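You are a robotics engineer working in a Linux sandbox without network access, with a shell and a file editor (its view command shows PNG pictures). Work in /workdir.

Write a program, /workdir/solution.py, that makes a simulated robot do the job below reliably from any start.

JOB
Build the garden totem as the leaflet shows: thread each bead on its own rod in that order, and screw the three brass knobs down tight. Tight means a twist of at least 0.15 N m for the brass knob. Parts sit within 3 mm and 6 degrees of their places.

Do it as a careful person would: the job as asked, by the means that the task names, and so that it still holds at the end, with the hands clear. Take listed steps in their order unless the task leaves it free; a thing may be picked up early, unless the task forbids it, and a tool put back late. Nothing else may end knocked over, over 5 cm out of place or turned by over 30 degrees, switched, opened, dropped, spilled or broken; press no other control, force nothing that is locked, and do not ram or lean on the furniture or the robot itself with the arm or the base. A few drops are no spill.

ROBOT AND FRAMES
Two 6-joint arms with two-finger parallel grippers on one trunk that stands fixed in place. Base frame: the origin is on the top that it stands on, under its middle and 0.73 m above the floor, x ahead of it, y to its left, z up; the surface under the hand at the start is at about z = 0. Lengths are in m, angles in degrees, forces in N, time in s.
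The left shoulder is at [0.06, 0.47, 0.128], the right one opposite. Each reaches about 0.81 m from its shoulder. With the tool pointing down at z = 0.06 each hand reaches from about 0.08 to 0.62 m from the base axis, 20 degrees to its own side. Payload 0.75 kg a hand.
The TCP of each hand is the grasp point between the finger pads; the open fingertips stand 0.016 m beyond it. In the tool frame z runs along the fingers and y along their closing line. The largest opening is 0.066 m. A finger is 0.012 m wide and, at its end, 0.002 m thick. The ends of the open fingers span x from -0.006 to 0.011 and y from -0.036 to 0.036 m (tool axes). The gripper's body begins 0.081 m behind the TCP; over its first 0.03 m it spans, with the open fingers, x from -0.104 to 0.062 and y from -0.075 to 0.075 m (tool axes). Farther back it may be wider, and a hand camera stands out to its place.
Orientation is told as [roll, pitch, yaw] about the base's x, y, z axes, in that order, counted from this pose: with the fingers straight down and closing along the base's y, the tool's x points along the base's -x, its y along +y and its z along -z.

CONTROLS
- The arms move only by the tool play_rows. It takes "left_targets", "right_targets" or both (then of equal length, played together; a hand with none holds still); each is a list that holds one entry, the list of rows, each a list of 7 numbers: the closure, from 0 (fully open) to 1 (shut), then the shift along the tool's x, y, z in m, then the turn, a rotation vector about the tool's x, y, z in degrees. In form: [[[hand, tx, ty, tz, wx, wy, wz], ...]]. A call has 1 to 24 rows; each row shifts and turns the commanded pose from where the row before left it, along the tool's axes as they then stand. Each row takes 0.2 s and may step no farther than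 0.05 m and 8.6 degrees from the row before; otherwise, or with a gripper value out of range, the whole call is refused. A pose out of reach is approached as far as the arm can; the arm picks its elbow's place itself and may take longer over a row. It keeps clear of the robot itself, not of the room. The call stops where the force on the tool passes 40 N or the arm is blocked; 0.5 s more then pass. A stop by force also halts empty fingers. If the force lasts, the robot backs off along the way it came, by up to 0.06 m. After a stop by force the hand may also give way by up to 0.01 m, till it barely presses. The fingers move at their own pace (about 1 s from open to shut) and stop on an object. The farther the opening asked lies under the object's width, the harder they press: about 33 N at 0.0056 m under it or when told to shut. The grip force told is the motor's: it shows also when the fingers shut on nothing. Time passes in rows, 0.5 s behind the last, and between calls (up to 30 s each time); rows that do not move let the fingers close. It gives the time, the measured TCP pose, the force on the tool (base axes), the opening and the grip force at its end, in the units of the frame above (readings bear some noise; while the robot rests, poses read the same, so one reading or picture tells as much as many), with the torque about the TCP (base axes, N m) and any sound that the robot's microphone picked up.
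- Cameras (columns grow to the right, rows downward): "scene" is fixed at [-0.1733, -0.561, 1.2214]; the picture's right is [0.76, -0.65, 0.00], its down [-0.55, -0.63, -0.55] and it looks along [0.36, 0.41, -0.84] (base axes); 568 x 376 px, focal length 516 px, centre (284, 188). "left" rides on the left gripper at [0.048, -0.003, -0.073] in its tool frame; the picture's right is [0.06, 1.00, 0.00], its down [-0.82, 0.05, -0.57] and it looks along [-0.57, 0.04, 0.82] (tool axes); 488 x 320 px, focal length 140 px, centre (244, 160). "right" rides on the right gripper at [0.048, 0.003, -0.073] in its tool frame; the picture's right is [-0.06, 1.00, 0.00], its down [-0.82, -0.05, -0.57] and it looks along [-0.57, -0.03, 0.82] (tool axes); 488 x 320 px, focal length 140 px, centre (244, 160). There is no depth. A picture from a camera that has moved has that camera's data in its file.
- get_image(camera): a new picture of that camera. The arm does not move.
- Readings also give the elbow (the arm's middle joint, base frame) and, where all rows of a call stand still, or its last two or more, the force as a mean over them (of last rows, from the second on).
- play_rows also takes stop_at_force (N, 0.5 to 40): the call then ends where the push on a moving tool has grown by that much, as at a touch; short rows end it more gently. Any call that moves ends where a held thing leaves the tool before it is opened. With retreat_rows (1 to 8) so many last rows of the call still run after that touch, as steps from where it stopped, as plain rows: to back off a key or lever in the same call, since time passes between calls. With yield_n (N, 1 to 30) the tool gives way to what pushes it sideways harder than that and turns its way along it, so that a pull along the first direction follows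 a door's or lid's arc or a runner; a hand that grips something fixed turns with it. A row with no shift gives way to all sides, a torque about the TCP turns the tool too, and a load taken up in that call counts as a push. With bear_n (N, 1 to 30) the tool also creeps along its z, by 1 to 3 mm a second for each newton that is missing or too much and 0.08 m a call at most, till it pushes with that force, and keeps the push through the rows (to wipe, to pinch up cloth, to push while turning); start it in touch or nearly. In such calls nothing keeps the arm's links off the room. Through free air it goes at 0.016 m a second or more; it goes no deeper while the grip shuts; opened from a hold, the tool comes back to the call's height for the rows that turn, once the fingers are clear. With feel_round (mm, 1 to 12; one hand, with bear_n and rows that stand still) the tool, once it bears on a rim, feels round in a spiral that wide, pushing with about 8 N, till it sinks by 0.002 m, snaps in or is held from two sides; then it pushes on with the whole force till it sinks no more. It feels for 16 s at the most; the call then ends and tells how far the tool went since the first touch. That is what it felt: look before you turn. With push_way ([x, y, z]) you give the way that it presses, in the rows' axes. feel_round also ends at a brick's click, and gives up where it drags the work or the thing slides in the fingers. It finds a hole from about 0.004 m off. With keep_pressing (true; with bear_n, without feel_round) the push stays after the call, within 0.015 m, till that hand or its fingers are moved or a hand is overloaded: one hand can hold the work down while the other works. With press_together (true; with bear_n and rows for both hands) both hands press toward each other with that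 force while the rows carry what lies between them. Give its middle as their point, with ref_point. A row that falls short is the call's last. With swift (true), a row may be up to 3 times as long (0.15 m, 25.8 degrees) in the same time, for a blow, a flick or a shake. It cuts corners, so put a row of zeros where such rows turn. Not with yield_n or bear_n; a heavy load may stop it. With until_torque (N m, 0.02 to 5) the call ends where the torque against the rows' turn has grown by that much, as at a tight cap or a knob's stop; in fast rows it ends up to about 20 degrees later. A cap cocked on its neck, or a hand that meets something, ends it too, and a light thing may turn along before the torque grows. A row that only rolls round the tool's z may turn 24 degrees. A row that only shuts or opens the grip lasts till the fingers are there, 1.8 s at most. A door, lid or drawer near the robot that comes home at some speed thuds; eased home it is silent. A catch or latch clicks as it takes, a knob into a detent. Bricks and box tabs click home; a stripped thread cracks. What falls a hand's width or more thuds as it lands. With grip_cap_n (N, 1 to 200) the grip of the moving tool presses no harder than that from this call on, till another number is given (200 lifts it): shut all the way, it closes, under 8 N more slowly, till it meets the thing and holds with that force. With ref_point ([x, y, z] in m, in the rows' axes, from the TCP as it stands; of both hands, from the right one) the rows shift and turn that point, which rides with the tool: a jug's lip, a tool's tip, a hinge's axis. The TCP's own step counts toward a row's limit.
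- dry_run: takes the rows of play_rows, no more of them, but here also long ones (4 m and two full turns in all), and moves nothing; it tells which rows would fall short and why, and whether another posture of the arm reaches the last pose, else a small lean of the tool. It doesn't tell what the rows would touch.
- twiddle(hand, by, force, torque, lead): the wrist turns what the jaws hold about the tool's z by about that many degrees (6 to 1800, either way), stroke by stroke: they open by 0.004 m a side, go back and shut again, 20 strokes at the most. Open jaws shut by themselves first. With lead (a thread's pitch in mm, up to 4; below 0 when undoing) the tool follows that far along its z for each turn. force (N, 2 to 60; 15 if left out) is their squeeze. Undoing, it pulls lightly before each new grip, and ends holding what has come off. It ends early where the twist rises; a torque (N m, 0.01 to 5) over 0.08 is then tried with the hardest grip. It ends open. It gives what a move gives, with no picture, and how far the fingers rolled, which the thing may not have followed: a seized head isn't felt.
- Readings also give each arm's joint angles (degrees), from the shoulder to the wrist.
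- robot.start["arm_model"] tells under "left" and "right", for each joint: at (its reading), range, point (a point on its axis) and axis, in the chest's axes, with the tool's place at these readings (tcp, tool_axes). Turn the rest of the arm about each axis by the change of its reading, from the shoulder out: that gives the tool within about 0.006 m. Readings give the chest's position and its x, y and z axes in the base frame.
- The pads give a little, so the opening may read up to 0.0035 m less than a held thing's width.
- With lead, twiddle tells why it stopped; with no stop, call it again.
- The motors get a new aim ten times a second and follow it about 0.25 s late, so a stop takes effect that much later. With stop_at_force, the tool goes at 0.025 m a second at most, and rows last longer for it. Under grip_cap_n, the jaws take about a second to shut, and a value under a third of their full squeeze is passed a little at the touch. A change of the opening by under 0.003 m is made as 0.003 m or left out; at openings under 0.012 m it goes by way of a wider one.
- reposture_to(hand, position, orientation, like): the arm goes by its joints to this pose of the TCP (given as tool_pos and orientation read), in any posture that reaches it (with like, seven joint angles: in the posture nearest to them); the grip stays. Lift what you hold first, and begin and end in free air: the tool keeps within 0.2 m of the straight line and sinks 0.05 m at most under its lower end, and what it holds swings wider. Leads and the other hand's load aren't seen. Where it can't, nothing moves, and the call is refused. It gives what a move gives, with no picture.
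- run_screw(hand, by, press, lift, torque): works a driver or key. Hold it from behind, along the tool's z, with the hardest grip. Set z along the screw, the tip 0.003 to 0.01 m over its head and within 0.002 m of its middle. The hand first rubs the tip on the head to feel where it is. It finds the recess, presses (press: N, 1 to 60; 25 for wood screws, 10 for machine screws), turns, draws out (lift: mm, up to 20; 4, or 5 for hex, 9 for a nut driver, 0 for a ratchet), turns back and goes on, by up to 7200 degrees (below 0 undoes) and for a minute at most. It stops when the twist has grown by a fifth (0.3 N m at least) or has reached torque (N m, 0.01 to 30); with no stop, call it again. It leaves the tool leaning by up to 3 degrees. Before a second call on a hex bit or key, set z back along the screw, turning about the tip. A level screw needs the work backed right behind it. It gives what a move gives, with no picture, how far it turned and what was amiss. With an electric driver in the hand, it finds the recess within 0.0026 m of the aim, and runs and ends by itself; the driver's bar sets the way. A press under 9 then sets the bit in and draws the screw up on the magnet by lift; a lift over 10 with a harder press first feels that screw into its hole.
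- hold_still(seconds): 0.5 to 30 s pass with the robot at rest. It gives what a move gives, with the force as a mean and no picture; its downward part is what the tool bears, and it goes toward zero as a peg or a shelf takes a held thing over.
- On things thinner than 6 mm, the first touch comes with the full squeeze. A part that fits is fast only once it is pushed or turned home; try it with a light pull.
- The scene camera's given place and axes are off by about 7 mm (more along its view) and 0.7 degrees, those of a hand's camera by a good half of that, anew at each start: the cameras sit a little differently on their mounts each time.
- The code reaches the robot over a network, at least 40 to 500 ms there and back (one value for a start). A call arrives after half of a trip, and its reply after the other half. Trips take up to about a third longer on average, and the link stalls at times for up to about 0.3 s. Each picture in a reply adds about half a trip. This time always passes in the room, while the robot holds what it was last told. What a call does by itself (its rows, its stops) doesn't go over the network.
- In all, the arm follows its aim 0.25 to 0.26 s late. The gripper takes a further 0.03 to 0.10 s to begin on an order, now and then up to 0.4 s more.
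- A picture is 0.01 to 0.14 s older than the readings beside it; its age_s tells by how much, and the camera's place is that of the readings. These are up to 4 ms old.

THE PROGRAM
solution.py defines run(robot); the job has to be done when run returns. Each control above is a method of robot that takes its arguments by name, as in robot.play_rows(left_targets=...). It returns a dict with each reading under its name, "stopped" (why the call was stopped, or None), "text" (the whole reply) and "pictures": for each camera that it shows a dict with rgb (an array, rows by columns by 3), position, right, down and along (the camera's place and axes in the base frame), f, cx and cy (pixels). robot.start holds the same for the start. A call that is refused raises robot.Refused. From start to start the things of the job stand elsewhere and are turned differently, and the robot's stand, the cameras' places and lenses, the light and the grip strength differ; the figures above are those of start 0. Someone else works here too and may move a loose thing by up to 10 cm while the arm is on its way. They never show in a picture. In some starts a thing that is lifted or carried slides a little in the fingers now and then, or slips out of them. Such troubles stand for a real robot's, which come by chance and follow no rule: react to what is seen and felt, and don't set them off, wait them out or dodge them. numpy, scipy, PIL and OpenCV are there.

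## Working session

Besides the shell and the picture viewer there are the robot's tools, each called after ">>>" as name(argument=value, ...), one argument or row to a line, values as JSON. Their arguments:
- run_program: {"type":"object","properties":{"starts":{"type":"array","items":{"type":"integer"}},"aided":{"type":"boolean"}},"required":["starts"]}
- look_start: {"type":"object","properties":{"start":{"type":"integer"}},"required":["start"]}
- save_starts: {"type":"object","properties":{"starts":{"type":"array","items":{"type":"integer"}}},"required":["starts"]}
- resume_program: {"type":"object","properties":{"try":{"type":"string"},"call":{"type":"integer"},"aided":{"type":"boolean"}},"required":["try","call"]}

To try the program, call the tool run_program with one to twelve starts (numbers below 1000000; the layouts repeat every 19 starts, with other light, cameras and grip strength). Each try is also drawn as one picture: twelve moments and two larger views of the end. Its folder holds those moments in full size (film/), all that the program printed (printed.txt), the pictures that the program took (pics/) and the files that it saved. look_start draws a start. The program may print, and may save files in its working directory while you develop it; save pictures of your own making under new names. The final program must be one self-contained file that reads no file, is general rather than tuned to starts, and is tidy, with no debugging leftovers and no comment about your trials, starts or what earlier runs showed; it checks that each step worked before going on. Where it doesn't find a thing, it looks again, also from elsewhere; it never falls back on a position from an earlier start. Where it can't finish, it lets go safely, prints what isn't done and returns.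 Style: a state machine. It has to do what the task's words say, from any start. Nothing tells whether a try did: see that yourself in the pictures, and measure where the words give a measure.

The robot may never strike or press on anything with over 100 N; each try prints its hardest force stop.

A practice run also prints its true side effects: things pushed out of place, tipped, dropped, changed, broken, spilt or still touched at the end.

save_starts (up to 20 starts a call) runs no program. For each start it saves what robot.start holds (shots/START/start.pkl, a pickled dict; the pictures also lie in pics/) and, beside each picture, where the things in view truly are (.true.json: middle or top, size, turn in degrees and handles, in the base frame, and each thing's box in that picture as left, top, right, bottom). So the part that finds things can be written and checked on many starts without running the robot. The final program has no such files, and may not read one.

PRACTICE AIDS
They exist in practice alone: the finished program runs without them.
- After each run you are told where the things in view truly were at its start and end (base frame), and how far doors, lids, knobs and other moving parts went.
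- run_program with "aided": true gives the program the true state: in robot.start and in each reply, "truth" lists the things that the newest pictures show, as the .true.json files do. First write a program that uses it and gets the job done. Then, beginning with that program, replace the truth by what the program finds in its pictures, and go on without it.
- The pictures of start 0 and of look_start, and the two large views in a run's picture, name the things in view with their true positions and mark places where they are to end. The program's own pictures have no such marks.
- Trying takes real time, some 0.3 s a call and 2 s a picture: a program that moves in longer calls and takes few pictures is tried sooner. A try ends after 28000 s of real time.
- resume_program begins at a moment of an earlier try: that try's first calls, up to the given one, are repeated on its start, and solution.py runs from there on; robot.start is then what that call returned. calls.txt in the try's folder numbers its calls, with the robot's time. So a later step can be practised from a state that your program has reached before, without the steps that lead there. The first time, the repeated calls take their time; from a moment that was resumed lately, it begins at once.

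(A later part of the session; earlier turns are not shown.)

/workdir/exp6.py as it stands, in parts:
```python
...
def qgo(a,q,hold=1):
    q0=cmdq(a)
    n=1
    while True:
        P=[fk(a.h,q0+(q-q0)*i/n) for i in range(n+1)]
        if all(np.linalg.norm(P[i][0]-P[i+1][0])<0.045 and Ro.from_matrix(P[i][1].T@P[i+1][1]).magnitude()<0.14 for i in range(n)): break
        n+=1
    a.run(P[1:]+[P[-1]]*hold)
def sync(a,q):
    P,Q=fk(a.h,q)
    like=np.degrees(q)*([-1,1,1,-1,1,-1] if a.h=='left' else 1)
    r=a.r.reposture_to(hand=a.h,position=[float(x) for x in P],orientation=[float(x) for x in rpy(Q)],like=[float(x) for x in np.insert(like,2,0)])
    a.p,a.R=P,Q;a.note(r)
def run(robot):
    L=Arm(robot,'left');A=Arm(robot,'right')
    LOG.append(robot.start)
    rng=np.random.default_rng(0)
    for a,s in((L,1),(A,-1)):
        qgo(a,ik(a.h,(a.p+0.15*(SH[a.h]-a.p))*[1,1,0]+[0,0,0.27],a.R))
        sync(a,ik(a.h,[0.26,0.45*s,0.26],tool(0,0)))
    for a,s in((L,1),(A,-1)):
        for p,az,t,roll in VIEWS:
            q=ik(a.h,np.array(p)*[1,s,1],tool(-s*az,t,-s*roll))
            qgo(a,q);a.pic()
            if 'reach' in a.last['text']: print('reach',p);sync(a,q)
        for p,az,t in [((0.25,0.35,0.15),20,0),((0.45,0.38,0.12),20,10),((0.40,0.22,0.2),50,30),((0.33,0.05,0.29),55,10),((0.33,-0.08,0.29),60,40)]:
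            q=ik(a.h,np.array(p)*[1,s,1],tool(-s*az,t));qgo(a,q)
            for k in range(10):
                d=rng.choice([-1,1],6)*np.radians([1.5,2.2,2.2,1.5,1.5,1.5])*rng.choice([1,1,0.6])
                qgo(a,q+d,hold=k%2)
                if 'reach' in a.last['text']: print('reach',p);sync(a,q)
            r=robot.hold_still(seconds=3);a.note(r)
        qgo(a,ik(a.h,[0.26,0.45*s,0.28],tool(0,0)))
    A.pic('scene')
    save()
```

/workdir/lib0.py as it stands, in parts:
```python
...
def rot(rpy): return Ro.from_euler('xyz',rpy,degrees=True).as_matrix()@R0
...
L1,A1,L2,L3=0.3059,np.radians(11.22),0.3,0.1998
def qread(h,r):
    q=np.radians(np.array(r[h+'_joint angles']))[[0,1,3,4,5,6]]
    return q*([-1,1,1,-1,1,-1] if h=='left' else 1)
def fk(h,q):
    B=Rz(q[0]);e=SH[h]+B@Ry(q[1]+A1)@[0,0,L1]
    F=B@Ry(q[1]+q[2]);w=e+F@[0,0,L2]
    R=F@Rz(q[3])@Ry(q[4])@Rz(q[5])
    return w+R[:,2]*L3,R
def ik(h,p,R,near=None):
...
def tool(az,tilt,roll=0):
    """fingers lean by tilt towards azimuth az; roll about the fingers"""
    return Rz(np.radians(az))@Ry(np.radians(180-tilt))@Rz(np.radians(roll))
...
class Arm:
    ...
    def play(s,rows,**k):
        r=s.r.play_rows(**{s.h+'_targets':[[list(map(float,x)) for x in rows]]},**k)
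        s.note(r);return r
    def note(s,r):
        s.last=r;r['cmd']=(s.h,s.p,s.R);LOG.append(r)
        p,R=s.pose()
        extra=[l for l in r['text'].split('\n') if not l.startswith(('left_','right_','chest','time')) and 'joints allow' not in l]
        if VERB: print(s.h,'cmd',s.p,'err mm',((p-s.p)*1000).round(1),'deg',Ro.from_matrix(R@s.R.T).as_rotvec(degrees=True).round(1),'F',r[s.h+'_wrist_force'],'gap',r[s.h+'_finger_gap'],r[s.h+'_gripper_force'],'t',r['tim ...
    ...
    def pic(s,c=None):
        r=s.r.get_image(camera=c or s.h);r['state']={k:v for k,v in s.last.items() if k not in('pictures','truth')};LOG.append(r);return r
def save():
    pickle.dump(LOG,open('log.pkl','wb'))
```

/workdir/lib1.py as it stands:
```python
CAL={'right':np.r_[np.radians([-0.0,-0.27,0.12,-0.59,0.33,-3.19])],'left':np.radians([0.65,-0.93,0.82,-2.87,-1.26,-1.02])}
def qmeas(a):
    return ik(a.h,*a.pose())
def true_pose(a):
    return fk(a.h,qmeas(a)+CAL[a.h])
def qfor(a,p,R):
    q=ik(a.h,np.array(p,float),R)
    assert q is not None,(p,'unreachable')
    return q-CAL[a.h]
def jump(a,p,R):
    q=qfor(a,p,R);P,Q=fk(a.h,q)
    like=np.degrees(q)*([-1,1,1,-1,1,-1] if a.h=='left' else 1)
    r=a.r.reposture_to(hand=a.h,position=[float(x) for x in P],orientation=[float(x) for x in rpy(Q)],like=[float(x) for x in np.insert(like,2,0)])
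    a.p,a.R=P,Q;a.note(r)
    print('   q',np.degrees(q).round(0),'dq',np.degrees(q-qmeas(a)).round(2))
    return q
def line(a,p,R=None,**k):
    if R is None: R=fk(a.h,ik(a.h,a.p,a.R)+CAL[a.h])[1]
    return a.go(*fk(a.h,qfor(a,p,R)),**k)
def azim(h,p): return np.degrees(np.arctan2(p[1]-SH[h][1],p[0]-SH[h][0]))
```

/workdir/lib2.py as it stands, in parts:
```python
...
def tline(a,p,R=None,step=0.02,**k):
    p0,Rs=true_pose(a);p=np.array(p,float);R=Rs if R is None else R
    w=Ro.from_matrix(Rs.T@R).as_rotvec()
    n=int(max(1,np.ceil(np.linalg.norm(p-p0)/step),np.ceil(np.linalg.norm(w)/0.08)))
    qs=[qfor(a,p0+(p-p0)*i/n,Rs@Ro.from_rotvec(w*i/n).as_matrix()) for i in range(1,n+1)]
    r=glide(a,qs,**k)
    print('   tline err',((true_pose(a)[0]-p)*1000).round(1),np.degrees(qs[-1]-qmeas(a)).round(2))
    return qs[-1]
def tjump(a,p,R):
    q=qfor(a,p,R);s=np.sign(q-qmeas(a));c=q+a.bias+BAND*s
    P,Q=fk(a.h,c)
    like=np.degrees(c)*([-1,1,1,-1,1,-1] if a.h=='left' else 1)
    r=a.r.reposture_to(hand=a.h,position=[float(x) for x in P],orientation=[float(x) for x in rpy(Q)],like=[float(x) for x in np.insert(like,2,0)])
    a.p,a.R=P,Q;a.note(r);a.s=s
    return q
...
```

```bash
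cd /workdir && cat > fric.py <<'E'
from lib0 import *
import glob
for f in sorted(glob.glob('runs/012*/log.pkl')):
    L=pickle.load(open(f,'rb'))
    for h in ['left','right']:
        Q=[];C=[];T=[]
        for r in L[1:]:
            if 'cmd' in r and r['cmd'][0]==h:
                q=ik(h,np.array(r[h+'_tool_pos']),rot(r[h+'_orientation']));c=ik(h,*r['cmd'][1:])
                Q.append(q);C.append(c)
        Q=np.array(Q)[1:];C=np.array(C)[1:];d=np.degrees(np.diff(Q,axis=0));lag=np.degrees(C-Q)[1:];Q=Q[1:]
        o=''
        u=np.sin(Q[:,1]+A1);fo=np.sin(Q[:,1]+Q[:,2]);w=np.array([fk(h,q)[1][:2,2]@[np.cos(q[0]),np.sin(q[0])] for q in Q])
        for j in range(6):
            m=abs(d[:,j])>0.3;s=np.sign(d[:,j])
            g={1:u+0.6*fo+0.15*w,2:fo+0.3*w,4:w}.get(j)
            cols=[s,np.ones(len(d))]+([g*s,g] if g is not None else [])
            A=np.stack(cols,1)[m];x=np.linalg.lstsq(A,lag[m,j],rcond=None)[0]
            o+=f" |{' '.join('%.2f'%v for v in x)} s{(A@x-lag[m,j]).std():.2f}"
        print(f[-12:-8],h[0],o)
for i in range(12,len(d)-1):
    if i<26 or 44<i<60: print(np.degrees(Q[i]).round(0),d[i].round(1),lag[i].round(2))
E
python3 fric.py; python3 data.py | grep -E '^(0|8|17) '
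```

```text
rt19 l  |0.12 -0.02 s0.12 |0.54 -0.26 0.64 -0.92 s0.17 |0.92 1.79 -0.52 -2.22 s0.31 |0.20 -0.01 s0.17 |0.23 -0.04 -0.08 -0.01 s0.21 |0.19 -0.10 s0.22
rt19 r  |0.17 0.05 s0.11 |0.60 -0.21 0.55 -1.03 s0.32 |1.13 0.31 -0.65 -0.59 s0.36 |0.19 0.02 s0.17 |0.24 -0.01 -0.08 -0.46 s0.25 |0.15 0.11 s0.22
rt27 l  |0.16 -0.05 s0.12 |0.47 -0.14 0.46 -0.96 s0.17 |0.37 0.92 0.04 -1.39 s0.31 |0.16 0.02 s0.15 |0.22 0.05 -0.04 -0.10 s0.19 |0.16 -0.09 s0.22
rt27 r  |0.18 0.08 s0.11 |0.41 -0.18 0.62 -1.00 s0.19 |0.80 -1.03 -0.33 0.67 s0.29 |0.15 0.01 s0.16 |0.22 0.04 0.20 -0.51 s0.23 |0.17 0.14 s0.20
rt36 l  |0.12 -0.03 s0.16 |0.45 -0.12 0.66 -0.91 s0.31 |1.36 1.58 -0.88 -2.11 s0.64 |0.16 0.01 s0.18 |0.31 -0.02 -0.35 0.15 s0.38 |0.24 -0.10 s0.25
rt36 r  |0.11 -0.01 s0.20 |0.53 -0.22 0.59 -0.99 s0.35 |0.55 0.28 -0.21 -0.61 s0.50 |0.16 0.05 s0.19 |0.30 -0.05 -0.24 -0.11 s0.31 |0.16 0.03 s0.25
[ 32. -24. 129.  -0.  75.  13.] [-18.   -0.1  -3.2  10.    0.1 -90.1] [-0.06  0.15 -0.81  0.13  0.32 -0.3 ]
[ 31. -21. 127.   1.  76.  13.] [-1.4  2.2 -2.3  1.4  1.4  0.8] [-0.13  0.12 -0.72  0.24  0.43  0.38]
[ 33. -21. 131.   1.  76.  14.] [2.4 0.1 3.8 0.2 0.1 0.2] [ 0.46 -0.03 -0.11  0.03  0.3   0.18]
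[ 33. -24. 128.   1.  75.  13.] [-0.1 -2.2 -3.1 -0.4 -1.3 -0.5] [-0.05 -1.3  -0.54 -0.17 -0.85  0.12]
[ 31. -22. 127.   1.  76.  14.] [-2.2  2.  -0.9  0.2  1.4  0.5] [-0.23  0.22 -0.53  0.23  0.16  0.17]
[ 33. -22. 129.  -1.  76.  14.] [ 2.2  0.   2.5 -1.9  0.  -0.1] [-0.02 -0.69  0.45 -0.25 -0.48 -0.34]
[ 34. -24. 127.   1.  77.  11.] [ 0.6 -2.7 -2.6  1.9  0.1 -2.3] [-0.04 -1.47 -0.46  0.23 -0.01 -0.45]
[ 31. -24. 130.   1.  77.  14.] [-2.3 -0.2  3.3  0.1  0.1  2.9] [-0.71 -1.31  0.69  0.16 -0.12 -0.4 ]
[ 33. -22. 127.   1.  75.  12.] [ 1.5  2.3 -2.5 -0.4 -2.1 -2.4] [ 0.15 -0.12 -0.35 -0.06 -0.44 -0.4 ]
[ 33. -23. 129.   1.  76.  13.] [ 0.1 -1.1  1.9  0.   1.1  1. ] [ 0.   -1.64  0.35 -0.09  0.25  0.35]
[ 33. -23. 128.   1.  74.  13.] [-0.1 -0.2 -1.7 -0.  -1.3  0.1] [ 0.09 -1.49 -0.57 -0.08 -0.23  0.25]
[ 33. -23. 128.   1.  74.  13.] [ 0.  -0.1 -0.1  0.  -0.2 -0.1] [ 0.06 -1.36 -0.48 -0.09 -0.04  0.33]
[ 12.   5. 107.   2.  59.  -9.] [-21.1  28.5 -20.9   0.6 -14.9 -21.7] [ 0.28 -0.16 -1.07 -0.05  0.21  0.53]
[ 11.   5. 107.   1.  60.  -9.] [-0.7  0.1  0.6 -0.7  0.3 -0.5] [ 0.1  -1.53 -0.3  -0.23  0.8   0.09]
[ 31.  -3. 105.  12.  50. -21.] [-0.   2.5 -3.8  2.3 -2.4  3.1] [-0.2  -0.05 -0.51  0.71 -0.69 -0.14]
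[ 33.  -4. 105.  11.  51. -22.] [ 2.4 -1.4 -0.1 -1.7  1.7 -0.3] [-0.15 -2.16  0.43  0.03  0.04 -0.47]
[ 33.  -5. 105.  10.  51. -21.] [ 0.1 -0.1  0.1 -0.1  0.1  0.1] [-0.21 -2.02  0.28  0.1  -0.04 -0.56]
[ 58.  27.  41.  -0. 103.   2.] [ 24.3  31.2 -63.7 -10.9  51.5  23.8] [-0.13  0.26 -1.44 -0.03  0.38 -0.04]
[ 56.  29.  42.   1. 105.   4.] [-1.2  2.6  0.8  1.2  1.8  1.3] [-0.45 -0.16 -0.08  0.28  0.1   0.12]
[ 56.  27.  43.  -2. 105.   4.] [-0.2 -2.2  0.9 -2.4  0.1  0.2] [-0.24 -2.32 -0.96 -0.29 -0.01 -0.04]
[ 56.  28.  44.   1. 104.   1.] [-0.1  1.1  0.7  2.5 -0.6 -2.8] [-0.15  0.97 -1.63  0.2   0.58 -0.29]
[ 56.  30.  38.  -2. 103.   1.] [ 0.   1.4 -5.9 -2.6 -1.6 -0.2] [-0.16 -0.4  -0.11 -0.16 -0.81 -0.1 ]
[ 59.  27.  37.   1. 105.   1.] [ 3.  -2.1 -0.4  2.4  2.2 -0. ] [-0.12 -2.67  0.28  0.48  0.   -0.09]
[ 58.  27.  41.  -1. 105.   3.] [-0.6 -0.   3.5 -1.9 -0.1  2.3] [-0.1  -1.78  0.28 -0.06 -0.55  0.01]
[ 59.  30.  38.  -1. 103.   3.] [ 0.2  2.1 -2.9 -0.2 -2.1  0.1] [ 0.31 -0.4  -0.3  -0.47 -0.85  0.54]
[ 59.  28.  41.   0. 104.   1.] [-0.1 -1.1  2.5  1.6  1.7 -1.8] [-0.2  -2.79  0.68  0.33 -0.17 -0.06]
[ 59.  29.  39.  -2. 105.   1.] [ 0.1  0.7 -2.  -1.7  0.4 -0.8] [ 0.3   0.07 -0.85 -0.34  0.07  0.17]
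[ 56.  30.  42.   1. 102.   3.] [-2.6  0.5  3.7  2.5 -2.8  2.9] [-0.08 -0.43 -0.12  0.11 -0.18  0.31]
[ 56.  30.  42.   1. 102.   3.] [-0.   0.2 -0.3  0.   0.2 -0. ] [-0.04 -0.6   0.16  0.1  -0.39  0.34]
0 16 False [] [('yellow barrel', 28), ('brown disc', 33)] []
8 18 True [(0.454, 0.177, 0.023, 0)] [] []
17 18 True [(0.503, 0.103, 0.016, 35)] [] []
```

```bash
cd /workdir && python3 - <<'E'
s=open('exp6.py').read()
s=s[:s.index('def run(robot)')]+'''
def run(robot):
    L=Arm(robot,'left');A=Arm(robot,'right')
    a=A
    q=ik(a.h,[0.33,-0.1,0.26],tool(50,25));sync(a,q)
    d=np.radians([0.08,0.25,0.15,0.1,0.1,0.1])
    for s in [1]*16+[-1]*22+[1]*10:
        q=q+s*d;qgo(a,q,hold=0)
    for s in [1,-1,1,-1,1,-1]:
        a.run([fk(a.h,q+s*d*k*2) for k in range(1,11)]);q=q+s*d*20
    for s in [1,-1,1,-1,1,-1]:
        a.run([fk(a.h,q+s*d*20)]);q=q+s*d*20
    for k in range(4): a.run([fk(a.h,q)])
    for k in range(3): a.note(robot.hold_still(seconds=5))
    save()
'''
open('exp7.py','w').write(s)
E
(cat lib0.py; echo; echo VERB=False; cat lib1.py lib2.py exp7.py) > solution.py; python3 -c "
import solution"
```

```text
(no output)
```

>>> run_program(
  starts=[3],
)

```text
start 3: the program crashed; ended at 64 s after 56 calls; force stops 0; side effects: none; picture: runs/013_start3/film.png
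truly, at the start (base frame, m): totem base middle [0.31, 0.015, 0.101], turned -90.0 degrees; disc bead middle [0.35, 0.349, 0.021], turned 90.0 degrees; round bead middle [0.222, -0.265, 0.026], turned 70.0 degrees; tapered bead middle [0.287, -0.238, 0.024], turned 175.0 degrees; disc bead middle [0.506, 0.302, 0.015], turned -99.0 degrees; barrel bead middle [0.187, 0.27, 0.015], turned 90.0 degrees; barrel bead middle [0.26, 0.267, 0.025], turned 90.0 degrees; disc bead middle [0.423, 0.027, 0.021], turned -132.0 degrees; round bead middle [0.26, -0.155, 0.026], turned 90.0 degrees; tapered bead middle [0.259, 0.333, 0.024], turned 46.0 degrees; disc bead middle [0.426, -0.275, 0.021], turned 57.0 degrees; round bead middle [0.34, -0.361, 0.026], turned 179.0 degrees; round bead middle [0.35, 0.267, 0.026], turned 90.0 degrees; disc bead middle [0.412, 0.256, 0.021], turned 0.0 degrees; tapered bead middle [0.395, -0.382, 0.014], turned 2.0 degrees; barrel bead middle [0.341, -0.165, 0.025], turned -146.0 degrees
truly, at the end (base frame, m): totem base middle [0.31, 0.015, 0.101], turned -90.0 degrees; disc bead middle [0.35, 0.349, 0.021], turned 90.0 degrees; round bead middle [0.222, -0.265, 0.026], turned 70.0 degrees; tapered bead middle [0.287, -0.238, 0.024], turned 175.0 degrees; disc bead middle [0.506, 0.302, 0.015], turned -99.0 degrees; barrel bead middle [0.187, 0.27, 0.015], turned 90.0 degrees; barrel bead middle [0.26, 0.267, 0.025], turned 90.0 degrees; disc bead middle [0.423, 0.027, 0.021], turned -132.0 degrees; round bead middle [0.26, -0.155, 0.026], turned 90.0 degrees; tapered bead middle [0.259, 0.333, 0.024], turned 46.0 degrees; disc bead middle [0.426, -0.275, 0.021], turned 57.0 degrees; round bead middle [0.34, -0.361, 0.026],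 turned 179.0 degrees; round bead middle [0.35, 0.267, 0.026], turned 90.0 degrees; disc bead middle [0.412, 0.256, 0.021], turned 0.0 degrees; barrel bead middle [0.341, -0.165, 0.025], turned -146.0 degrees; tapered bead middle [0.44, 0.185, 0.024], turned 90.0 degrees
Traceback (most recent call last):
  File "solution.py", line 163, in run
    a.run([fk(a.h,q+s*d*20)]);q=q+s*d*20
    ~~~~~^^^^^^^^^^^^^^^^^^^^
  File "solution.py", line 54, in run
    for i in range(0,len(poses),24): r=s.play(s.rows(poses[i:i+24]),**k)
                                       ~~~~~~^^^^^^^^^^^^^^^^^^^^^^^^^^^
  File "solution.py", line 41, in play
    r=s.r.play_rows(**{s.h+'_targets':[[list(map(float,x)) for x in rows]]},**k)
Refused: row 1 steps farther than a row can; nothing moved
```

```bash
cd /workdir && python3 - <<'E'
from lib0 import *
import cv2
L=pickle.load(open('runs/013_start3/log.pkl','rb'));h='right'
Q=np.degrees([ik(h,np.array(r[h+'_tool_pos']),rot(r[h+'_orientation'])) for r in L]);C=np.degrees([ik(h,*r['cmd'][1:]) for r in L])
J=np.degrees([qread(h,r) for r in L]);print('joint reading - ik',(J-Q).mean(0),(J-Q).std(0))
im=np.full((900,1500,3),255,np.uint8)
for j in range(6):
    ox,oy=(j%2)*750,(j//2)*300;sc=130/abs(C[:,j]-C[0,j]).max()
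    for X,c in((C,(255,0,0)),(Q,(0,0,255)),(J,(0,160,0))):
        P=np.stack([ox+10+np.arange(len(X))*10.5,oy+170-(X[:,j]-C[0,j])*sc],1).astype(np.int32)
        cv2.polylines(im,[P],False,c,1,cv2.LINE_AA)
        for p in P: cv2.circle(im,tuple(map(int,p)),2,c,-1)
    cv2.putText(im,f'j{j+1} {abs(C[:,j]-C[0,j]).max():.2f}',(ox+5,oy+20),0,0.6,(0,0,0))
cv2.imwrite('v/a.png',im)
print(np.diff([r['time'] for r in L]).round(1))
E
```

```text
Traceback (most recent call last):
  File "<stdin>", line 3, in <module>
FileNotFoundError: [Errno 2] No such file or directory: 'runs/013_start3/log.pkl'
```

```bash
cd /workdir && sed -i 's/a.run(\[fk(a.h,q+s\*d\*20)\]);q=q+s\*d\*20/a.run([fk(a.h,q+s*d*8)]);q=q+s*d*8/' exp7.py && (cat lib0.py; echo; echo VERB=False; cat lib1.py lib2.py exp7.py) > solution.py
cat > plotj.py <<'E'
from lib0 import *
import cv2,sys
L=pickle.load(open(sys.argv[1]+'/log.pkl','rb'));h='right'
Q=np.degrees([ik(h,np.array(r[h+'_tool_pos']),rot(r[h+'_orientation'])) for r in L]);C=np.degrees([ik(h,*r['cmd'][1:]) for r in L])
J=np.degrees([qread(h,r) for r in L]);print('joint reading - ik',(J-Q).mean(0),(J-Q).std(0))
im=np.full((900,1500,3),255,np.uint8)
for j in range(6):
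    ox,oy=(j%2)*750,(j//2)*300;sc=130/abs(C[:,j]-C[0,j]).max()
    for X,c in((C,(255,0,0)),(Q,(0,0,255)),(J,(0,160,0))):
        P=np.stack([ox+10+np.arange(len(X))*10.5,oy+170-(X[:,j]-C[0,j])*sc],1).astype(np.int32)
        cv2.polylines(im,[P],False,c,1,cv2.LINE_AA)
        for p in P: cv2.circle(im,tuple(map(int,p)),2,c,-1)
    cv2.putText(im,f'j{j+1} {abs(C[:,j]-C[0,j]).max():.2f}',(ox+5,oy+20),0,0.6,(0,0,0))
cv2.imwrite('v/a.png',im)
print(np.diff([r['time'] for r in L]).round(1))
E
```

```text
(no output)
```

>>> run_program(
  starts=[3],
  aided=true,
)

```text
start 3: the program ran to its end; ended at 90 s after 68 calls; force stops 0; side effects: none; picture: runs/014_start3/film.png
truly, at the start (base frame, m): totem base middle [0.31, 0.015, 0.101], turned -90.0 degrees; disc bead middle [0.35, 0.349, 0.021], turned 90.0 degrees; round bead middle [0.222, -0.265, 0.026], turned 70.0 degrees; tapered bead middle [0.287, -0.238, 0.024], turned 175.0 degrees; disc bead middle [0.506, 0.302, 0.015], turned -99.0 degrees; barrel bead middle [0.187, 0.27, 0.015], turned 90.0 degrees; barrel bead middle [0.26, 0.267, 0.025], turned 90.0 degrees; disc bead middle [0.423, 0.027, 0.021], turned -132.0 degrees; round bead middle [0.26, -0.155, 0.026], turned 90.0 degrees; tapered bead middle [0.259, 0.333, 0.024], turned 46.0 degrees; disc bead middle [0.426, -0.275, 0.021], turned 57.0 degrees; round bead middle [0.34, -0.361, 0.026], turned 179.0 degrees; round bead middle [0.35, 0.267, 0.026], turned 90.0 degrees; disc bead middle [0.412, 0.256, 0.021], turned 0.0 degrees; tapered bead middle [0.395, -0.382, 0.014], turned 2.0 degrees; barrel bead middle [0.341, -0.165, 0.025], turned -146.0 degrees
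truly, at the end (base frame, m): totem base middle [0.31, 0.015, 0.101], turned -90.0 degrees; disc bead middle [0.35, 0.349, 0.021], turned 90.0 degrees; round bead middle [0.222, -0.265, 0.026], turned 70.0 degrees; tapered bead middle [0.287, -0.238, 0.024], turned 175.0 degrees; disc bead middle [0.506, 0.302, 0.015], turned -99.0 degrees; barrel bead middle [0.187, 0.27, 0.015], turned 90.0 degrees; barrel bead middle [0.26, 0.267, 0.025], turned 90.0 degrees; disc bead middle [0.423, 0.027, 0.021], turned -132.0 degrees; round bead middle [0.26, -0.155, 0.026], turned 90.0 degrees; tapered bead middle [0.259, 0.333, 0.024], turned 46.0 degrees; disc bead middle [0.426, -0.275, 0.021], turned 57.0 degrees; round bead middle [0.34, -0.361, 0.026], turned 179.0 degrees; round bead middle [0.35, 0.267, 0.026], turned 90.0 degrees; disc bead middle [0.412, 0.256, 0.021], turned 0.0 degrees; tapered bead middle [0.395, -0.382, 0.014], turned 2.0 degrees; barrel bead middle [0.341, -0.165, 0.025], turned -146.0 degrees
```

```bash
cd /workdir && python3 plotj.py runs/014_start3
```

```text
joint reading - ik [ 0.0045  0.0203 -0.0186 -0.0056  0.0559 -0.0436] [0.0335 0.0443 0.0535 0.0526 0.0516 0.051 ]
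[0.9 0.9 1.  0.9 0.9 1.  0.9 1.  1.  1.  1.  1.  0.9 0.9 0.9 1.  1.  0.9 0.9 0.9 1.  0.9 0.9 1.  0.9 0.9 1.  1.  0.9 0.9 0.9 0.9 1.  0.9 0.9 0.9 1.  0.9 0.9 1.2 0.9 0.9 0.9 1.  1.  0.9 0.9 1.  2.8
 2.7 2.7 2.8 2.7 2.7 0.9 1.  1.1 0.9 1.  0.9 0.9 0.9 1.  1.1 5.7 5.8 5.7]
```

View /workdir/v/a.png

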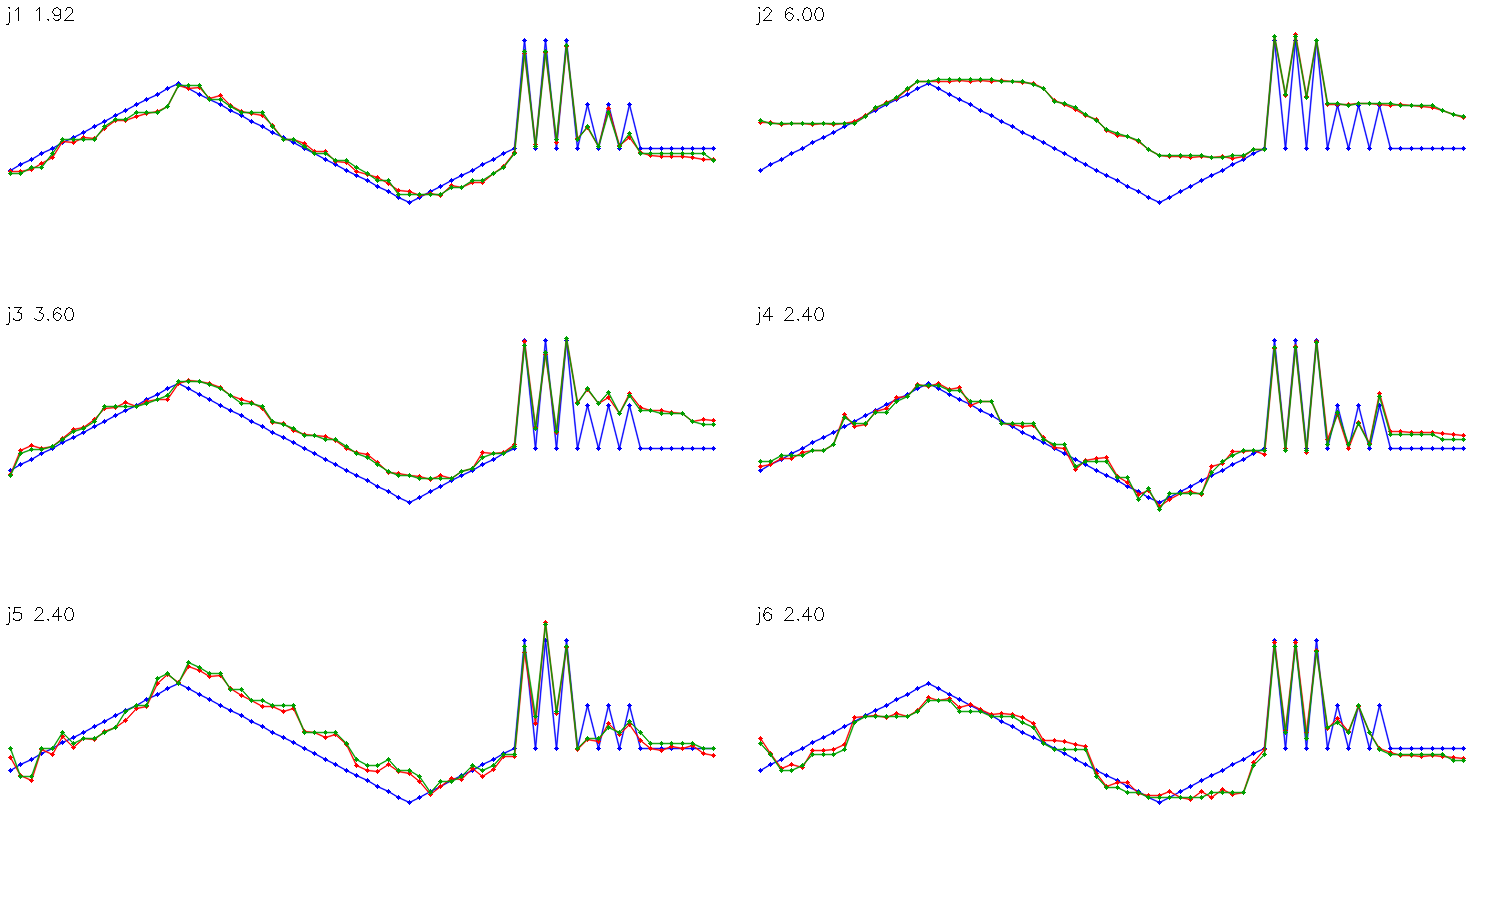

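```bash
cd /workdir && sed -n '116,124p' runs/011_start3/calls.txt | cut -c1-150; cat > exp8.py <<'E'
def run(robot):
    global VERB
    VERB=False
    A=Arm(robot,'right')
    def st(tag,r):
        q=np.degrees(qmeas(A))
        print(tag,r['time'],true_pose(A)[0],'q6',q[5].round(0),'gap',r['right_finger_gap'],r['right_gripper_force'],'F',r['right_wrist_force'],'T',r['right_torque'],r['stopped'],[l[:100] for l in r['text'].split('\n') if not l.startswith(('left_','right_','chest','time')) and 'joints allow' not in l])
        return q[5]
    def roll(g,deg,dz=0,**k):
        n=int(np.ceil(abs(deg)/23));return A.play([[g,0,0,dz/n,0,0,deg/n]]*n,**k)
    try:
        q6=st('start',robot.start)
        for i in range(14):
            r=roll(1,150-q6,until_torque=0.12);q6=st('turn',r)
            if i%3==0 or r['stopped']: A.pic()
            if r['stopped']: break
            A.play([[0.5,0,0,0,0,0,0]])
            r=roll(0.5,-150-q6,dz=0.0008);q6=np.degrees(qmeas(A))[5]
            r=A.play([[1,0,0,0,0,0,0]],grip_cap_n=15)
        A.pic()
    finally: save()
E
cat lib0.py lib1.py lib2.py exp8.py > solution.py
```

```text
116 45.7 s reposture_to
117 47.4 s play_rows
118 48.5 s play_rows
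119 49.6 s play_rows
120 49.9 s get_image
121 52.3 s play_rows
122 52.5 s get_image
123 120.5 s twiddle
124 120.8 s get_image
```

>>> resume_program(
  try="011_start3",
  call=121,
  aided=true,
)

```text
start 3: the program ran to its end; ended at 131 s after 38 calls; force stops 0; side effects: totem knob is still touched; picture: runs/015_start3/film.png
truly, at the start (base frame, m): totem base middle [0.31, 0.015, 0.101], turned -90.0 degrees; disc bead middle [0.35, 0.349, 0.021], turned 90.0 degrees; round bead middle [0.222, -0.265, 0.026], turned 70.0 degrees; tapered bead middle [0.287, -0.238, 0.024], turned 175.0 degrees; disc bead middle [0.506, 0.302, 0.015], turned -99.0 degrees; barrel bead middle [0.187, 0.27, 0.015], turned 90.0 degrees; barrel bead middle [0.26, 0.267, 0.025], turned 90.0 degrees; disc bead middle [0.423, 0.027, 0.021], turned -132.0 degrees; round bead middle [0.26, -0.155, 0.026], turned 90.0 degrees; tapered bead middle [0.259, 0.333, 0.024], turned 46.0 degrees; disc bead middle [0.426, -0.275, 0.021], turned 57.0 degrees; round bead middle [0.34, -0.361, 0.026], turned 179.0 degrees; round bead middle [0.35, 0.267, 0.026], turned 90.0 degrees; disc bead middle [0.412, 0.256, 0.021], turned 0.0 degrees; tapered bead middle [0.395, -0.382, 0.014], turned 2.0 degrees; barrel bead middle [0.341, -0.165, 0.025], turned -146.0 degrees
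truly, at the end (base frame, m): totem base middle [0.312, 0.018, 0.101], turned -89.0 degrees; disc bead middle [0.35, 0.349, 0.021], turned 90.0 degrees; round bead middle [0.222, -0.265, 0.026], turned 70.0 degrees; tapered bead middle [0.287, -0.238, 0.024], turned 175.0 degrees; disc bead middle [0.506, 0.302, 0.014], turned -99.0 degrees; barrel bead middle [0.187, 0.27, 0.015], turned 90.0 degrees; barrel bead middle [0.26, 0.267, 0.025], turned 90.0 degrees; disc bead middle [0.423, 0.027, 0.021], turned -132.0 degrees; round bead middle [0.26, -0.155, 0.026], turned 90.0 degrees; tapered bead middle [0.259, 0.333, 0.024], turned 46.0 degrees; disc bead middle [0.426, -0.275, 0.021], turned 57.0 degrees; round bead middle [0.34, -0.361, 0.026], turned 179.0 degrees; round bead middle [0.35, 0.267, 0.026], turned 90.0 degrees; disc bead middle [0.412, 0.256, 0.021], turned 0.0 degrees; tapered bead middle [0.395, -0.382, 0.014], turned 2.0 degrees; barrel bead middle [0.341, -0.165, 0.025], turned -146.0 degrees
start 52.3 [ 0.3124 -0.0605  0.1849] q6 3.0 gap 0.0245 12.4 F [3.9, 6.1, 10.5] T [-0.13, 0.09, 0.01] None []
turn 54.8 [ 0.3149 -0.0677  0.1825] q6 149.0 gap 0.0245 12.3 F [-1.4, -7.3, 5.9] T [-0.18, -0.02, 0.05] None []
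turn 64.7 [ 0.313  -0.0645  0.1788] q6 148.0 gap 0.0245 16.6 F [-1.7, -4.7, 0.7] T [0.05, 0.02, 0.05] None []
turn 74.3 [ 0.313  -0.0627  0.1774] q6 149.0 gap 0.0245 13.0 F [1.4, -0.5, 1.9] T [-0.09, 0.14, 0.01] None []
turn 84.1 [ 0.3124 -0.0633  0.1745] q6 149.0 gap 0.0241 12.3 F [0.5, -1.2, 2.0] T [0.08, -0.04, 0.05] None []
turn 93.7 [ 0.3123 -0.0628  0.172 ] q6 148.0 gap 0.0245 12.0 F [2.0, 0.1, 0.4] T [-0.06, 0.07, 0.03] None []
turn 103.0 [ 0.3126 -0.0637  0.1714] q6 148.0 gap 0.0245 12.6 F [-0.8, -5.1, 0.8] T [0.04, -0.05, 0.04] None []
turn 112.1 [ 0.3126 -0.063   0.17  ] q6 148.0 gap 0.0245 12.6 F [0.0, -2.1, 0.3] T [0.05, 0.03, 0.01] None []
turn 122.4 [ 0.3123 -0.0628  0.1672] q6 149.0 gap 0.0227 12.9 F [1.3, -0.3, 0.3] T [-0.02, 0.03, 0.1] None []
turn 129.9 [ 0.3111 -0.0629  0.1667] q6 -122.0 gap 0.0223 13.9 F [-1.7, -2.1, 0.3] T [0.09, -0.03, -0.12] stopped in row 3 (right hand): the torque grew by the amount asked; the commanded pose is now the measured one ['stopped in row 3 (right hand): the torque grew by the amount asked; the commanded pose is now the me']
```

```bash
cd /workdir && tail -3 runs/015_start3/calls.txt; python3 - <<'E'
s=open('exp8.py').read()
s=s[:s.index("        q6=st('start'")]+'''        q6=st('start',robot.start)
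        st('grip',A.play([[1,0,0,0,0,0,0]],grip_cap_n=40))
        for i in range(16):
            r=roll(1,2 if i<10 else 5);st('turn',r);print([(*t['centre'],t['yaw']) for t in r['truth'][:1]])
        A.pic()
    finally: save()
'''
open('exp9.py','w').write(s)
E
cat lib0.py lib1.py lib2.py exp9.py > solution.py
```

```text
157 129.9 s play_rows
158 130.1 s get_image
159 130.4 s get_image
```

>>> resume_program(
  try="015_start3",
  call=157,
  aided=true,
)

```text
start 3: the program ran to its end; ended at 147 s after 18 calls; force stops 0; side effects: totem knob is still touched; picture: runs/016_start3/film.png
truly, at the start (base frame, m): totem base middle [0.31, 0.015, 0.101], turned -90.0 degrees; disc bead middle [0.35, 0.349, 0.021], turned 90.0 degrees; round bead middle [0.222, -0.265, 0.026], turned 70.0 degrees; tapered bead middle [0.287, -0.238, 0.024], turned 175.0 degrees; disc bead middle [0.506, 0.302, 0.015], turned -99.0 degrees; barrel bead middle [0.187, 0.27, 0.015], turned 90.0 degrees; barrel bead middle [0.26, 0.267, 0.025], turned 90.0 degrees; disc bead middle [0.423, 0.027, 0.021], turned -132.0 degrees; round bead middle [0.26, -0.155, 0.026], turned 90.0 degrees; tapered bead middle [0.259, 0.333, 0.024], turned 46.0 degrees; disc bead middle [0.426, -0.275, 0.021], turned 57.0 degrees; round bead middle [0.34, -0.361, 0.026], turned 179.0 degrees; round bead middle [0.35, 0.267, 0.026], turned 90.0 degrees; disc bead middle [0.412, 0.256, 0.021], turned 0.0 degrees; tapered bead middle [0.395, -0.382, 0.014], turned 2.0 degrees; barrel bead middle [0.341, -0.165, 0.025], turned -146.0 degrees
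truly, at the end (base frame, m): totem base middle [0.312, 0.018, 0.101], turned -90.0 degrees; disc bead middle [0.35, 0.349, 0.021], turned 90.0 degrees; round bead middle [0.222, -0.265, 0.026], turned 70.0 degrees; tapered bead middle [0.287, -0.238, 0.024], turned 175.0 degrees; disc bead middle [0.506, 0.302, 0.014], turned -99.0 degrees; barrel bead middle [0.187, 0.27, 0.015], turned 90.0 degrees; barrel bead middle [0.26, 0.267, 0.025], turned 90.0 degrees; disc bead middle [0.423, 0.027, 0.021], turned -132.0 degrees; round bead middle [0.26, -0.155, 0.026], turned 90.0 degrees; tapered bead middle [0.259, 0.333, 0.024], turned 45.0 degrees; round bead middle [0.35, 0.267, 0.026], turned 90.0 degrees; disc bead middle [0.412, 0.256, 0.021], turned 0.0 degrees; tapered bead middle [0.395, -0.382, 0.014], turned 2.0 degrees; barrel bead middle [0.341, -0.165, 0.025], turned -146.0 degrees; tapered bead middle [0.44, 0.185, 0.024], turned 90.0 degrees; brass knob middle [0.517, 0.011, 0.012], turned 160.0 degrees
 ['stopped in row 3 (right hand): the torque grew by the amount asked; the commanded pose is now the me']
grip 131.4 [ 0.3126 -0.0629  0.1648] q6 -123.0 gap 0.022 31.7 F [-1.6, -2.9, 0.1] T [0.09, -0.12, -0.2] None []
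turn 132.3 [ 0.3126 -0.0629  0.1648] q6 -123.0 gap 0.022 32.1 F [0.0, -0.7, 0.6] T [0.0, -0.01, 0.15] None []
[(0.312, 0.017, 0.101, -89.0)]
turn 133.2 [ 0.3126 -0.0629  0.1648] q6 -121.0 gap 0.022 32.4 F [-1.6, -3.0, -1.9] T [0.12, -0.07, 0.25] None []
[(0.312, 0.017, 0.101, -89.0)]
turn 134.1 [ 0.3126 -0.0629  0.1648] q6 -119.0 gap 0.022 32.0 F [1.3, 0.4, 4.6] T [-0.15, 0.11, 0.21] None []
[(0.312, 0.017, 0.101, -89.0)]
turn 135.0 [ 0.3126 -0.063   0.1648] q6 -117.0 gap 0.022 32.8 F [-3.3, -3.4, -0.8] T [0.15, -0.14, 0.23] None []
[(0.312, 0.017, 0.101, -89.0)]
turn 135.9 [ 0.3127 -0.063   0.1646] q6 -115.0 gap 0.022 32.3 F [0.7, 1.8, 6.1] T [-0.15, 0.14, 0.19] None []
[(0.312, 0.017, 0.101, -89.0)]
turn 137.1 [ 0.3128 -0.063   0.1645] q6 -113.0 gap 0.0216 31.9 F [0.1, -0.2, 0.4] T [-0.07, 0.04, 0.22] None []
[(0.312, 0.017, 0.101, -89.0)]
turn 138.0 [ 0.3129 -0.063   0.1644] q6 -111.0 gap 0.0216 31.5 F [1.3, -0.1, 1.1] T [-0.12, 0.03, 0.2] None []
[(0.312, 0.017, 0.101, -89.0)]
turn 138.9 [ 0.313  -0.0631  0.1643] q6 -109.0 gap 0.0216 31.4 F [2.0, 0.7, 0.9] T [-0.15, 0.04, 0.2] None []
[(0.312, 0.017, 0.101, -89.0)]
turn 139.8 [ 0.3132 -0.0634  0.1643] q6 -107.0 gap 0.0216 31.3 F [-1.0, -2.4, 1.1] T [0.06, 0.01, 0.26] None []
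[(0.312, 0.017, 0.101, -89.0)]
turn 140.8 [ 0.3132 -0.0634  0.1643] q6 -105.0 gap 0.0212 30.8 F [-0.2, -1.1, -0.6] T [-0.07, 0.02, 0.21] None []
[(0.312, 0.017, 0.101, -89.0)]
turn 141.7 [ 0.3135 -0.0636  0.1642] q6 -100.0 gap 0.0212 30.8 F [0.0, -0.6, -0.1] T [-0.11, -0.01, 0.26] None []
[(0.312, 0.017, 0.101, -89.0)]
turn 142.6 [ 0.3131 -0.0636  0.1641] q6 -95.0 gap 0.0212 30.4 F [-2.1, -2.3, 0.1] T [0.11, -0.12, 0.25] None []
[(0.312, 0.017, 0.101, -89.0)]
turn 143.6 [ 0.3134 -0.0638  0.1639] q6 -90.0 gap 0.0212 30.2 F [-1.5, -2.9, -0.6] T [0.04, -0.05, 0.28] None []
[(0.312, 0.017, 0.101, -89.0)]
turn 144.5 [ 0.3134 -0.0642  0.1632] q6 -85.0 gap 0.0212 30.4 F [1.3, 1.7, 4.2] T [-0.17, 0.12, 0.28] None []
[(0.312, 0.017, 0.101, -89.0)]
turn 145.4 [ 0.313  -0.0641  0.1633] q6 -80.0 gap 0.0212 30.4 F [-1.4, -4.6, -0.4] T [0.1, -0.05, 0.33] None []
[(0.312, 0.018, 0.101, -90.0)]
turn 146.3 [ 0.3133 -0.0644  0.1632] q6 -75.0 gap 0.0212 30.8 F [-0.6, -2.7, 0.8] T [0.06, 0.0, 0.24] None []
[(0.312, 0.018, 0.101, -90.0)]
```

```bash
cd /workdir && python3 - <<'E'
import pickle
for f in ['011','016','005']:
  L=pickle.load(open(f'runs/{f}_start3/log.pkl','rb'));last=None
  for r in L:
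    s=' '.join(t['name'][:2] for t in r.get('truth',[]))
    if s!=last: print(f,list(r.get('pictures',{})),s)
    last=s
E
```

```text
011 [] to di ro ta di ba ba di ro ta di ro ro di ta ba
011 ['right'] to di ro ta di ba ba di ro ta di ro di ba ta br
016 [] to di ro ta di ba ba di ro ta di ro di ba ta br
016 ['right'] to di ro ta di ba ba di ro ta ro di ba ta br br
005 [] to di ro ta di ba ba di ro ta di ro ro di ta ba
005 ['right'] to di ro ta di ba ba di ro ta di ro di ba ta br
005 ['right'] to di ro ta di ba ba di ro ta di ro di ta ba ta
005 ['right'] to di ro ta di ba ba di ro ta di ro di ba ta br
005 ['right'] to di ro ta di ba ba di ro ta di ro ro di ta ba
```

```bash
cd /workdir && python3 - <<'E'
s=open('exp8.py').read()
s=s[:s.index("        q6=st('start'")]+'''        q6=st('start',robot.start)
        L=Arm(robot,'left');L.bias=A.bias=np.radians([0,-1.3,-0.3,0,-0.1,0])
        tjump(L,[0.36,0.30,0.10],tool(-20,30));L.pic()
        A.play([[0.5,0,0,0,0,0,0]])
        p,R=true_pose(A);tjump(A,[0.3115,-0.0625,0.19],R);q=tline(A,[0.3115,-0.0625,0.177],R,step=0.005)
        st('grip',A.play([[1,0,0,0,0,0,0]],grip_cap_n=60))
        def kn():
            r=A.pic();print('    ',[(t['name'][:2],*t['centre'],t['yaw']) for t in r['truth'] if t['name'][:2] in('to','br') and t['centre'][2]>0.05],len(r['truth']))
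        kn()
        for d in [2,2,3,3,5,5,10,10,20,20,-5,-5,-5,-10,-20,-20,-20]:
            r=A.play([[1,0,0,0,0,0,d]]+[[1,0,0,0,0,0,0]]*4);st('turn',r);kn()
    finally: save()
'''
open('exp9.py','w').write(s)
E
cat lib0.py lib1.py lib2.py exp9.py > solution.py
```

```text
(no output)
```

>>> resume_program(
  try="015_start3",
  call=157,
  aided=true,
)

```text
start 3: the program ran to its end; ended at 173 s after 41 calls; force stops 0; side effects: totem knob is still touched; picture: runs/017_start3/film.png
truly, at the start (base frame, m): totem base middle [0.31, 0.015, 0.101], turned -90.0 degrees; disc bead middle [0.35, 0.349, 0.021], turned 90.0 degrees; round bead middle [0.222, -0.265, 0.026], turned 70.0 degrees; tapered bead middle [0.287, -0.238, 0.024], turned 175.0 degrees; disc bead middle [0.506, 0.302, 0.015], turned -99.0 degrees; barrel bead middle [0.187, 0.27, 0.015], turned 90.0 degrees; barrel bead middle [0.26, 0.267, 0.025], turned 90.0 degrees; disc bead middle [0.423, 0.027, 0.021], turned -132.0 degrees; round bead middle [0.26, -0.155, 0.026], turned 90.0 degrees; tapered bead middle [0.259, 0.333, 0.024], turned 46.0 degrees; disc bead middle [0.426, -0.275, 0.021], turned 57.0 degrees; round bead middle [0.34, -0.361, 0.026], turned 179.0 degrees; round bead middle [0.35, 0.267, 0.026], turned 90.0 degrees; disc bead middle [0.412, 0.256, 0.021], turned 0.0 degrees; tapered bead middle [0.395, -0.382, 0.014], turned 2.0 degrees; barrel bead middle [0.341, -0.165, 0.025], turned -146.0 degrees
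truly, at the end (base frame, m): totem base middle [0.312, 0.026, 0.101], turned -92.0 degrees; disc bead middle [0.35, 0.349, 0.021], turned 90.0 degrees; round bead middle [0.222, -0.265, 0.026], turned 70.0 degrees; tapered bead middle [0.287, -0.238, 0.024], turned 175.0 degrees; disc bead middle [0.506, 0.302, 0.014], turned -99.0 degrees; barrel bead middle [0.187, 0.27, 0.015], turned 90.0 degrees; barrel bead middle [0.26, 0.267, 0.025], turned 90.0 degrees; disc bead middle [0.423, 0.027, 0.021], turned -132.0 degrees; round bead middle [0.26, -0.155, 0.026], turned 90.0 degrees; tapered bead middle [0.259, 0.333, 0.024], turned 45.0 degrees; disc bead middle [0.426, -0.275, 0.021], turned 57.0 degrees; round bead middle [0.34, -0.361, 0.026], turned 179.0 degrees; round bead middle [0.35, 0.267, 0.026], turned 90.0 degrees; disc bead middle [0.412, 0.256, 0.021], turned 0.0 degrees; tapered bead middle [0.395, -0.382, 0.014], turned 2.0 degrees; barrel bead middle [0.341, -0.165, 0.025], turned -146.0 degrees
-118.0 gap 0.0241 32.6 F [2.9, 3.7, 0.8] T [0.15, 0.0, 0.18] None []
     [('to', 0.312, 0.017, 0.101, -90.0)] 16
turn 146.5 [ 0.312  -0.0637  0.174 ] q6 -115.0 gap 0.0241 32.5 F [0.8, 2.7, -0.9] T [-0.01, -0.06, 0.29] None []
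     [('to', 0.312, 0.017, 0.101, -90.0)] 16
turn 148.6 [ 0.3122 -0.0638  0.1741] q6 -110.0 gap 0.0241 33.7 F [1.3, 3.1, -0.1] T [0.01, -0.04, 0.21] None []
     [('to', 0.312, 0.017, 0.101, -90.0)] 16
turn 150.7 [ 0.3125 -0.064   0.1742] q6 -105.0 gap 0.0238 33.4 F [3.6, 3.8, 0.3] T [-0.06, 0.0, 0.25] None []
     [('to', 0.312, 0.017, 0.101, -90.0)] 16
turn 152.7 [ 0.3124 -0.064   0.1743] q6 -95.0 gap 0.0238 33.1 F [-1.2, -1.1, -2.3] T [0.24, -0.12, 0.23] None []
     [('to', 0.312, 0.017, 0.101, -90.0)] 16
turn 154.7 [ 0.3125 -0.0641  0.1743] q6 -85.0 gap 0.0238 32.9 F [-1.4, -1.2, -0.6] T [0.13, -0.14, 0.25] None []
     [('to', 0.312, 0.017, 0.101, -90.0)] 16
turn 156.7 [ 0.314  -0.0676  0.1743] q6 -64.0 gap 0.023 33.0 F [0.1, -3.4, 0.4] T [-0.05, -0.07, 0.15] None []
     [('to', 0.312, 0.018, 0.101, -90.0)] 16
turn 158.8 [ 0.3147 -0.068   0.1744] q6 -44.0 gap 0.0209 33.0 F [-0.2, -2.9, 0.1] T [-0.1, -0.02, 0.15] None []
     [('to', 0.314, 0.022, 0.101, -90.0)] 16
turn 160.8 [ 0.3154 -0.0688  0.1743] q6 -48.0 gap 0.0202 33.4 F [1.4, -3.0, 0.5] T [-0.11, 0.03, 0.01] None []
     [('to', 0.313, 0.022, 0.101, -90.0)] 16
turn 162.9 [ 0.317 -0.071  0.175] q6 -53.0 gap 0.0108 32.7 F [0.1, -4.8, 0.2] T [-0.08, -0.01, -0.02] None []
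     [('to', 0.312, 0.025, 0.101, -91.0)] 16
turn 164.8 [ 0.319  -0.0713  0.1759] q6 -58.0 gap 0.0 23.2 F [-0.9, -0.5, 0.4] T [0.06, -0.11, -0.01] stopped in row 3 (right hand): the held thing left the tool; the commanded pose is now the measured one ['stopped in row 3 (right hand): the held thing left the tool; the commanded pose is now the measured ']
     [('to', 0.312, 0.026, 0.101, -92.0)] 16
turn 166.8 [ 0.3187 -0.0719  0.1763] q6 -68.0 gap 0.0 24.0 F [-3.5, -4.7, -2.4] T [0.06, -0.06, -0.02] None []
     [('to', 0.312, 0.026, 0.101, -92.0)] 16
turn 168.8 [ 0.3213 -0.0717  0.1764] q6 -88.0 gap 0.0 23.5 F [1.3, 0.2, -0.3] T [0.1, -0.03, -0.05] None []
     [('to', 0.312, 0.026, 0.101, -92.0)] 16
turn 170.8 [ 0.3221 -0.0725  0.1766] q6 -108.0 gap 0.0 23.5 F [1.2, -1.0, -0.1] T [0.08, -0.04, -0.02] None []
     [('to', 0.312, 0.026, 0.101, -92.0)] 16
turn 172.9 [ 0.3215 -0.0718  0.1765] q6 -128.0 gap 0.0 23.5 F [0.9, -0.4, 0.4] T [0.02, -0.05, -0.03] None []
     [('to', 0.312, 0.026, 0.101, -92.0)] 16
```

```bash
cd /workdir && python3 - <<'E'
s=open('exp8.py').read()
s=s[:s.index("        q6=st('start'")]+'''        q6=st('start',robot.start)
        A.bias=np.radians([0,-1.3,-0.3,0,-0.1,0])
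        A.play([[0.5,0,0,0,0,0,0]])
        p,R=true_pose(A);tjump(A,[0.3115,-0.0625,0.19],R);q=tline(A,[0.3115,-0.0625,0.177],R,step=0.005)
        A.play([[1,0,0,0,0,0,0]],grip_cap_n=60)
        def tq(d):
            r=A.play([[1,0,0,0,0,0,d]]+[[1,0,0,0,0,0,0]]*8);print((np.degrees(qmeas(A))[5].round(1).item(),r['right_torque'][2],r['right_finger_gap']),end=' ')
        for d in [-1]*4+[-3]*5+[3]*12: tq(d)
        A.play([[0.5,0,0,0,0,0,0]]);A.play([[1,0,0,0,0,0,0]]);print()
        for d in [-1]*4+[-3]*8+[-10]*3: tq(d)
        print()
        r=robot.twiddle(hand='right',by=200,lead=1,torque=0.3);A.note(r);st('tw',r)
    finally: save()
'''
open('exp9.py','w').write(s)
E
cat lib0.py lib1.py lib2.py exp9.py > solution.py
```

```text
(no output)
```

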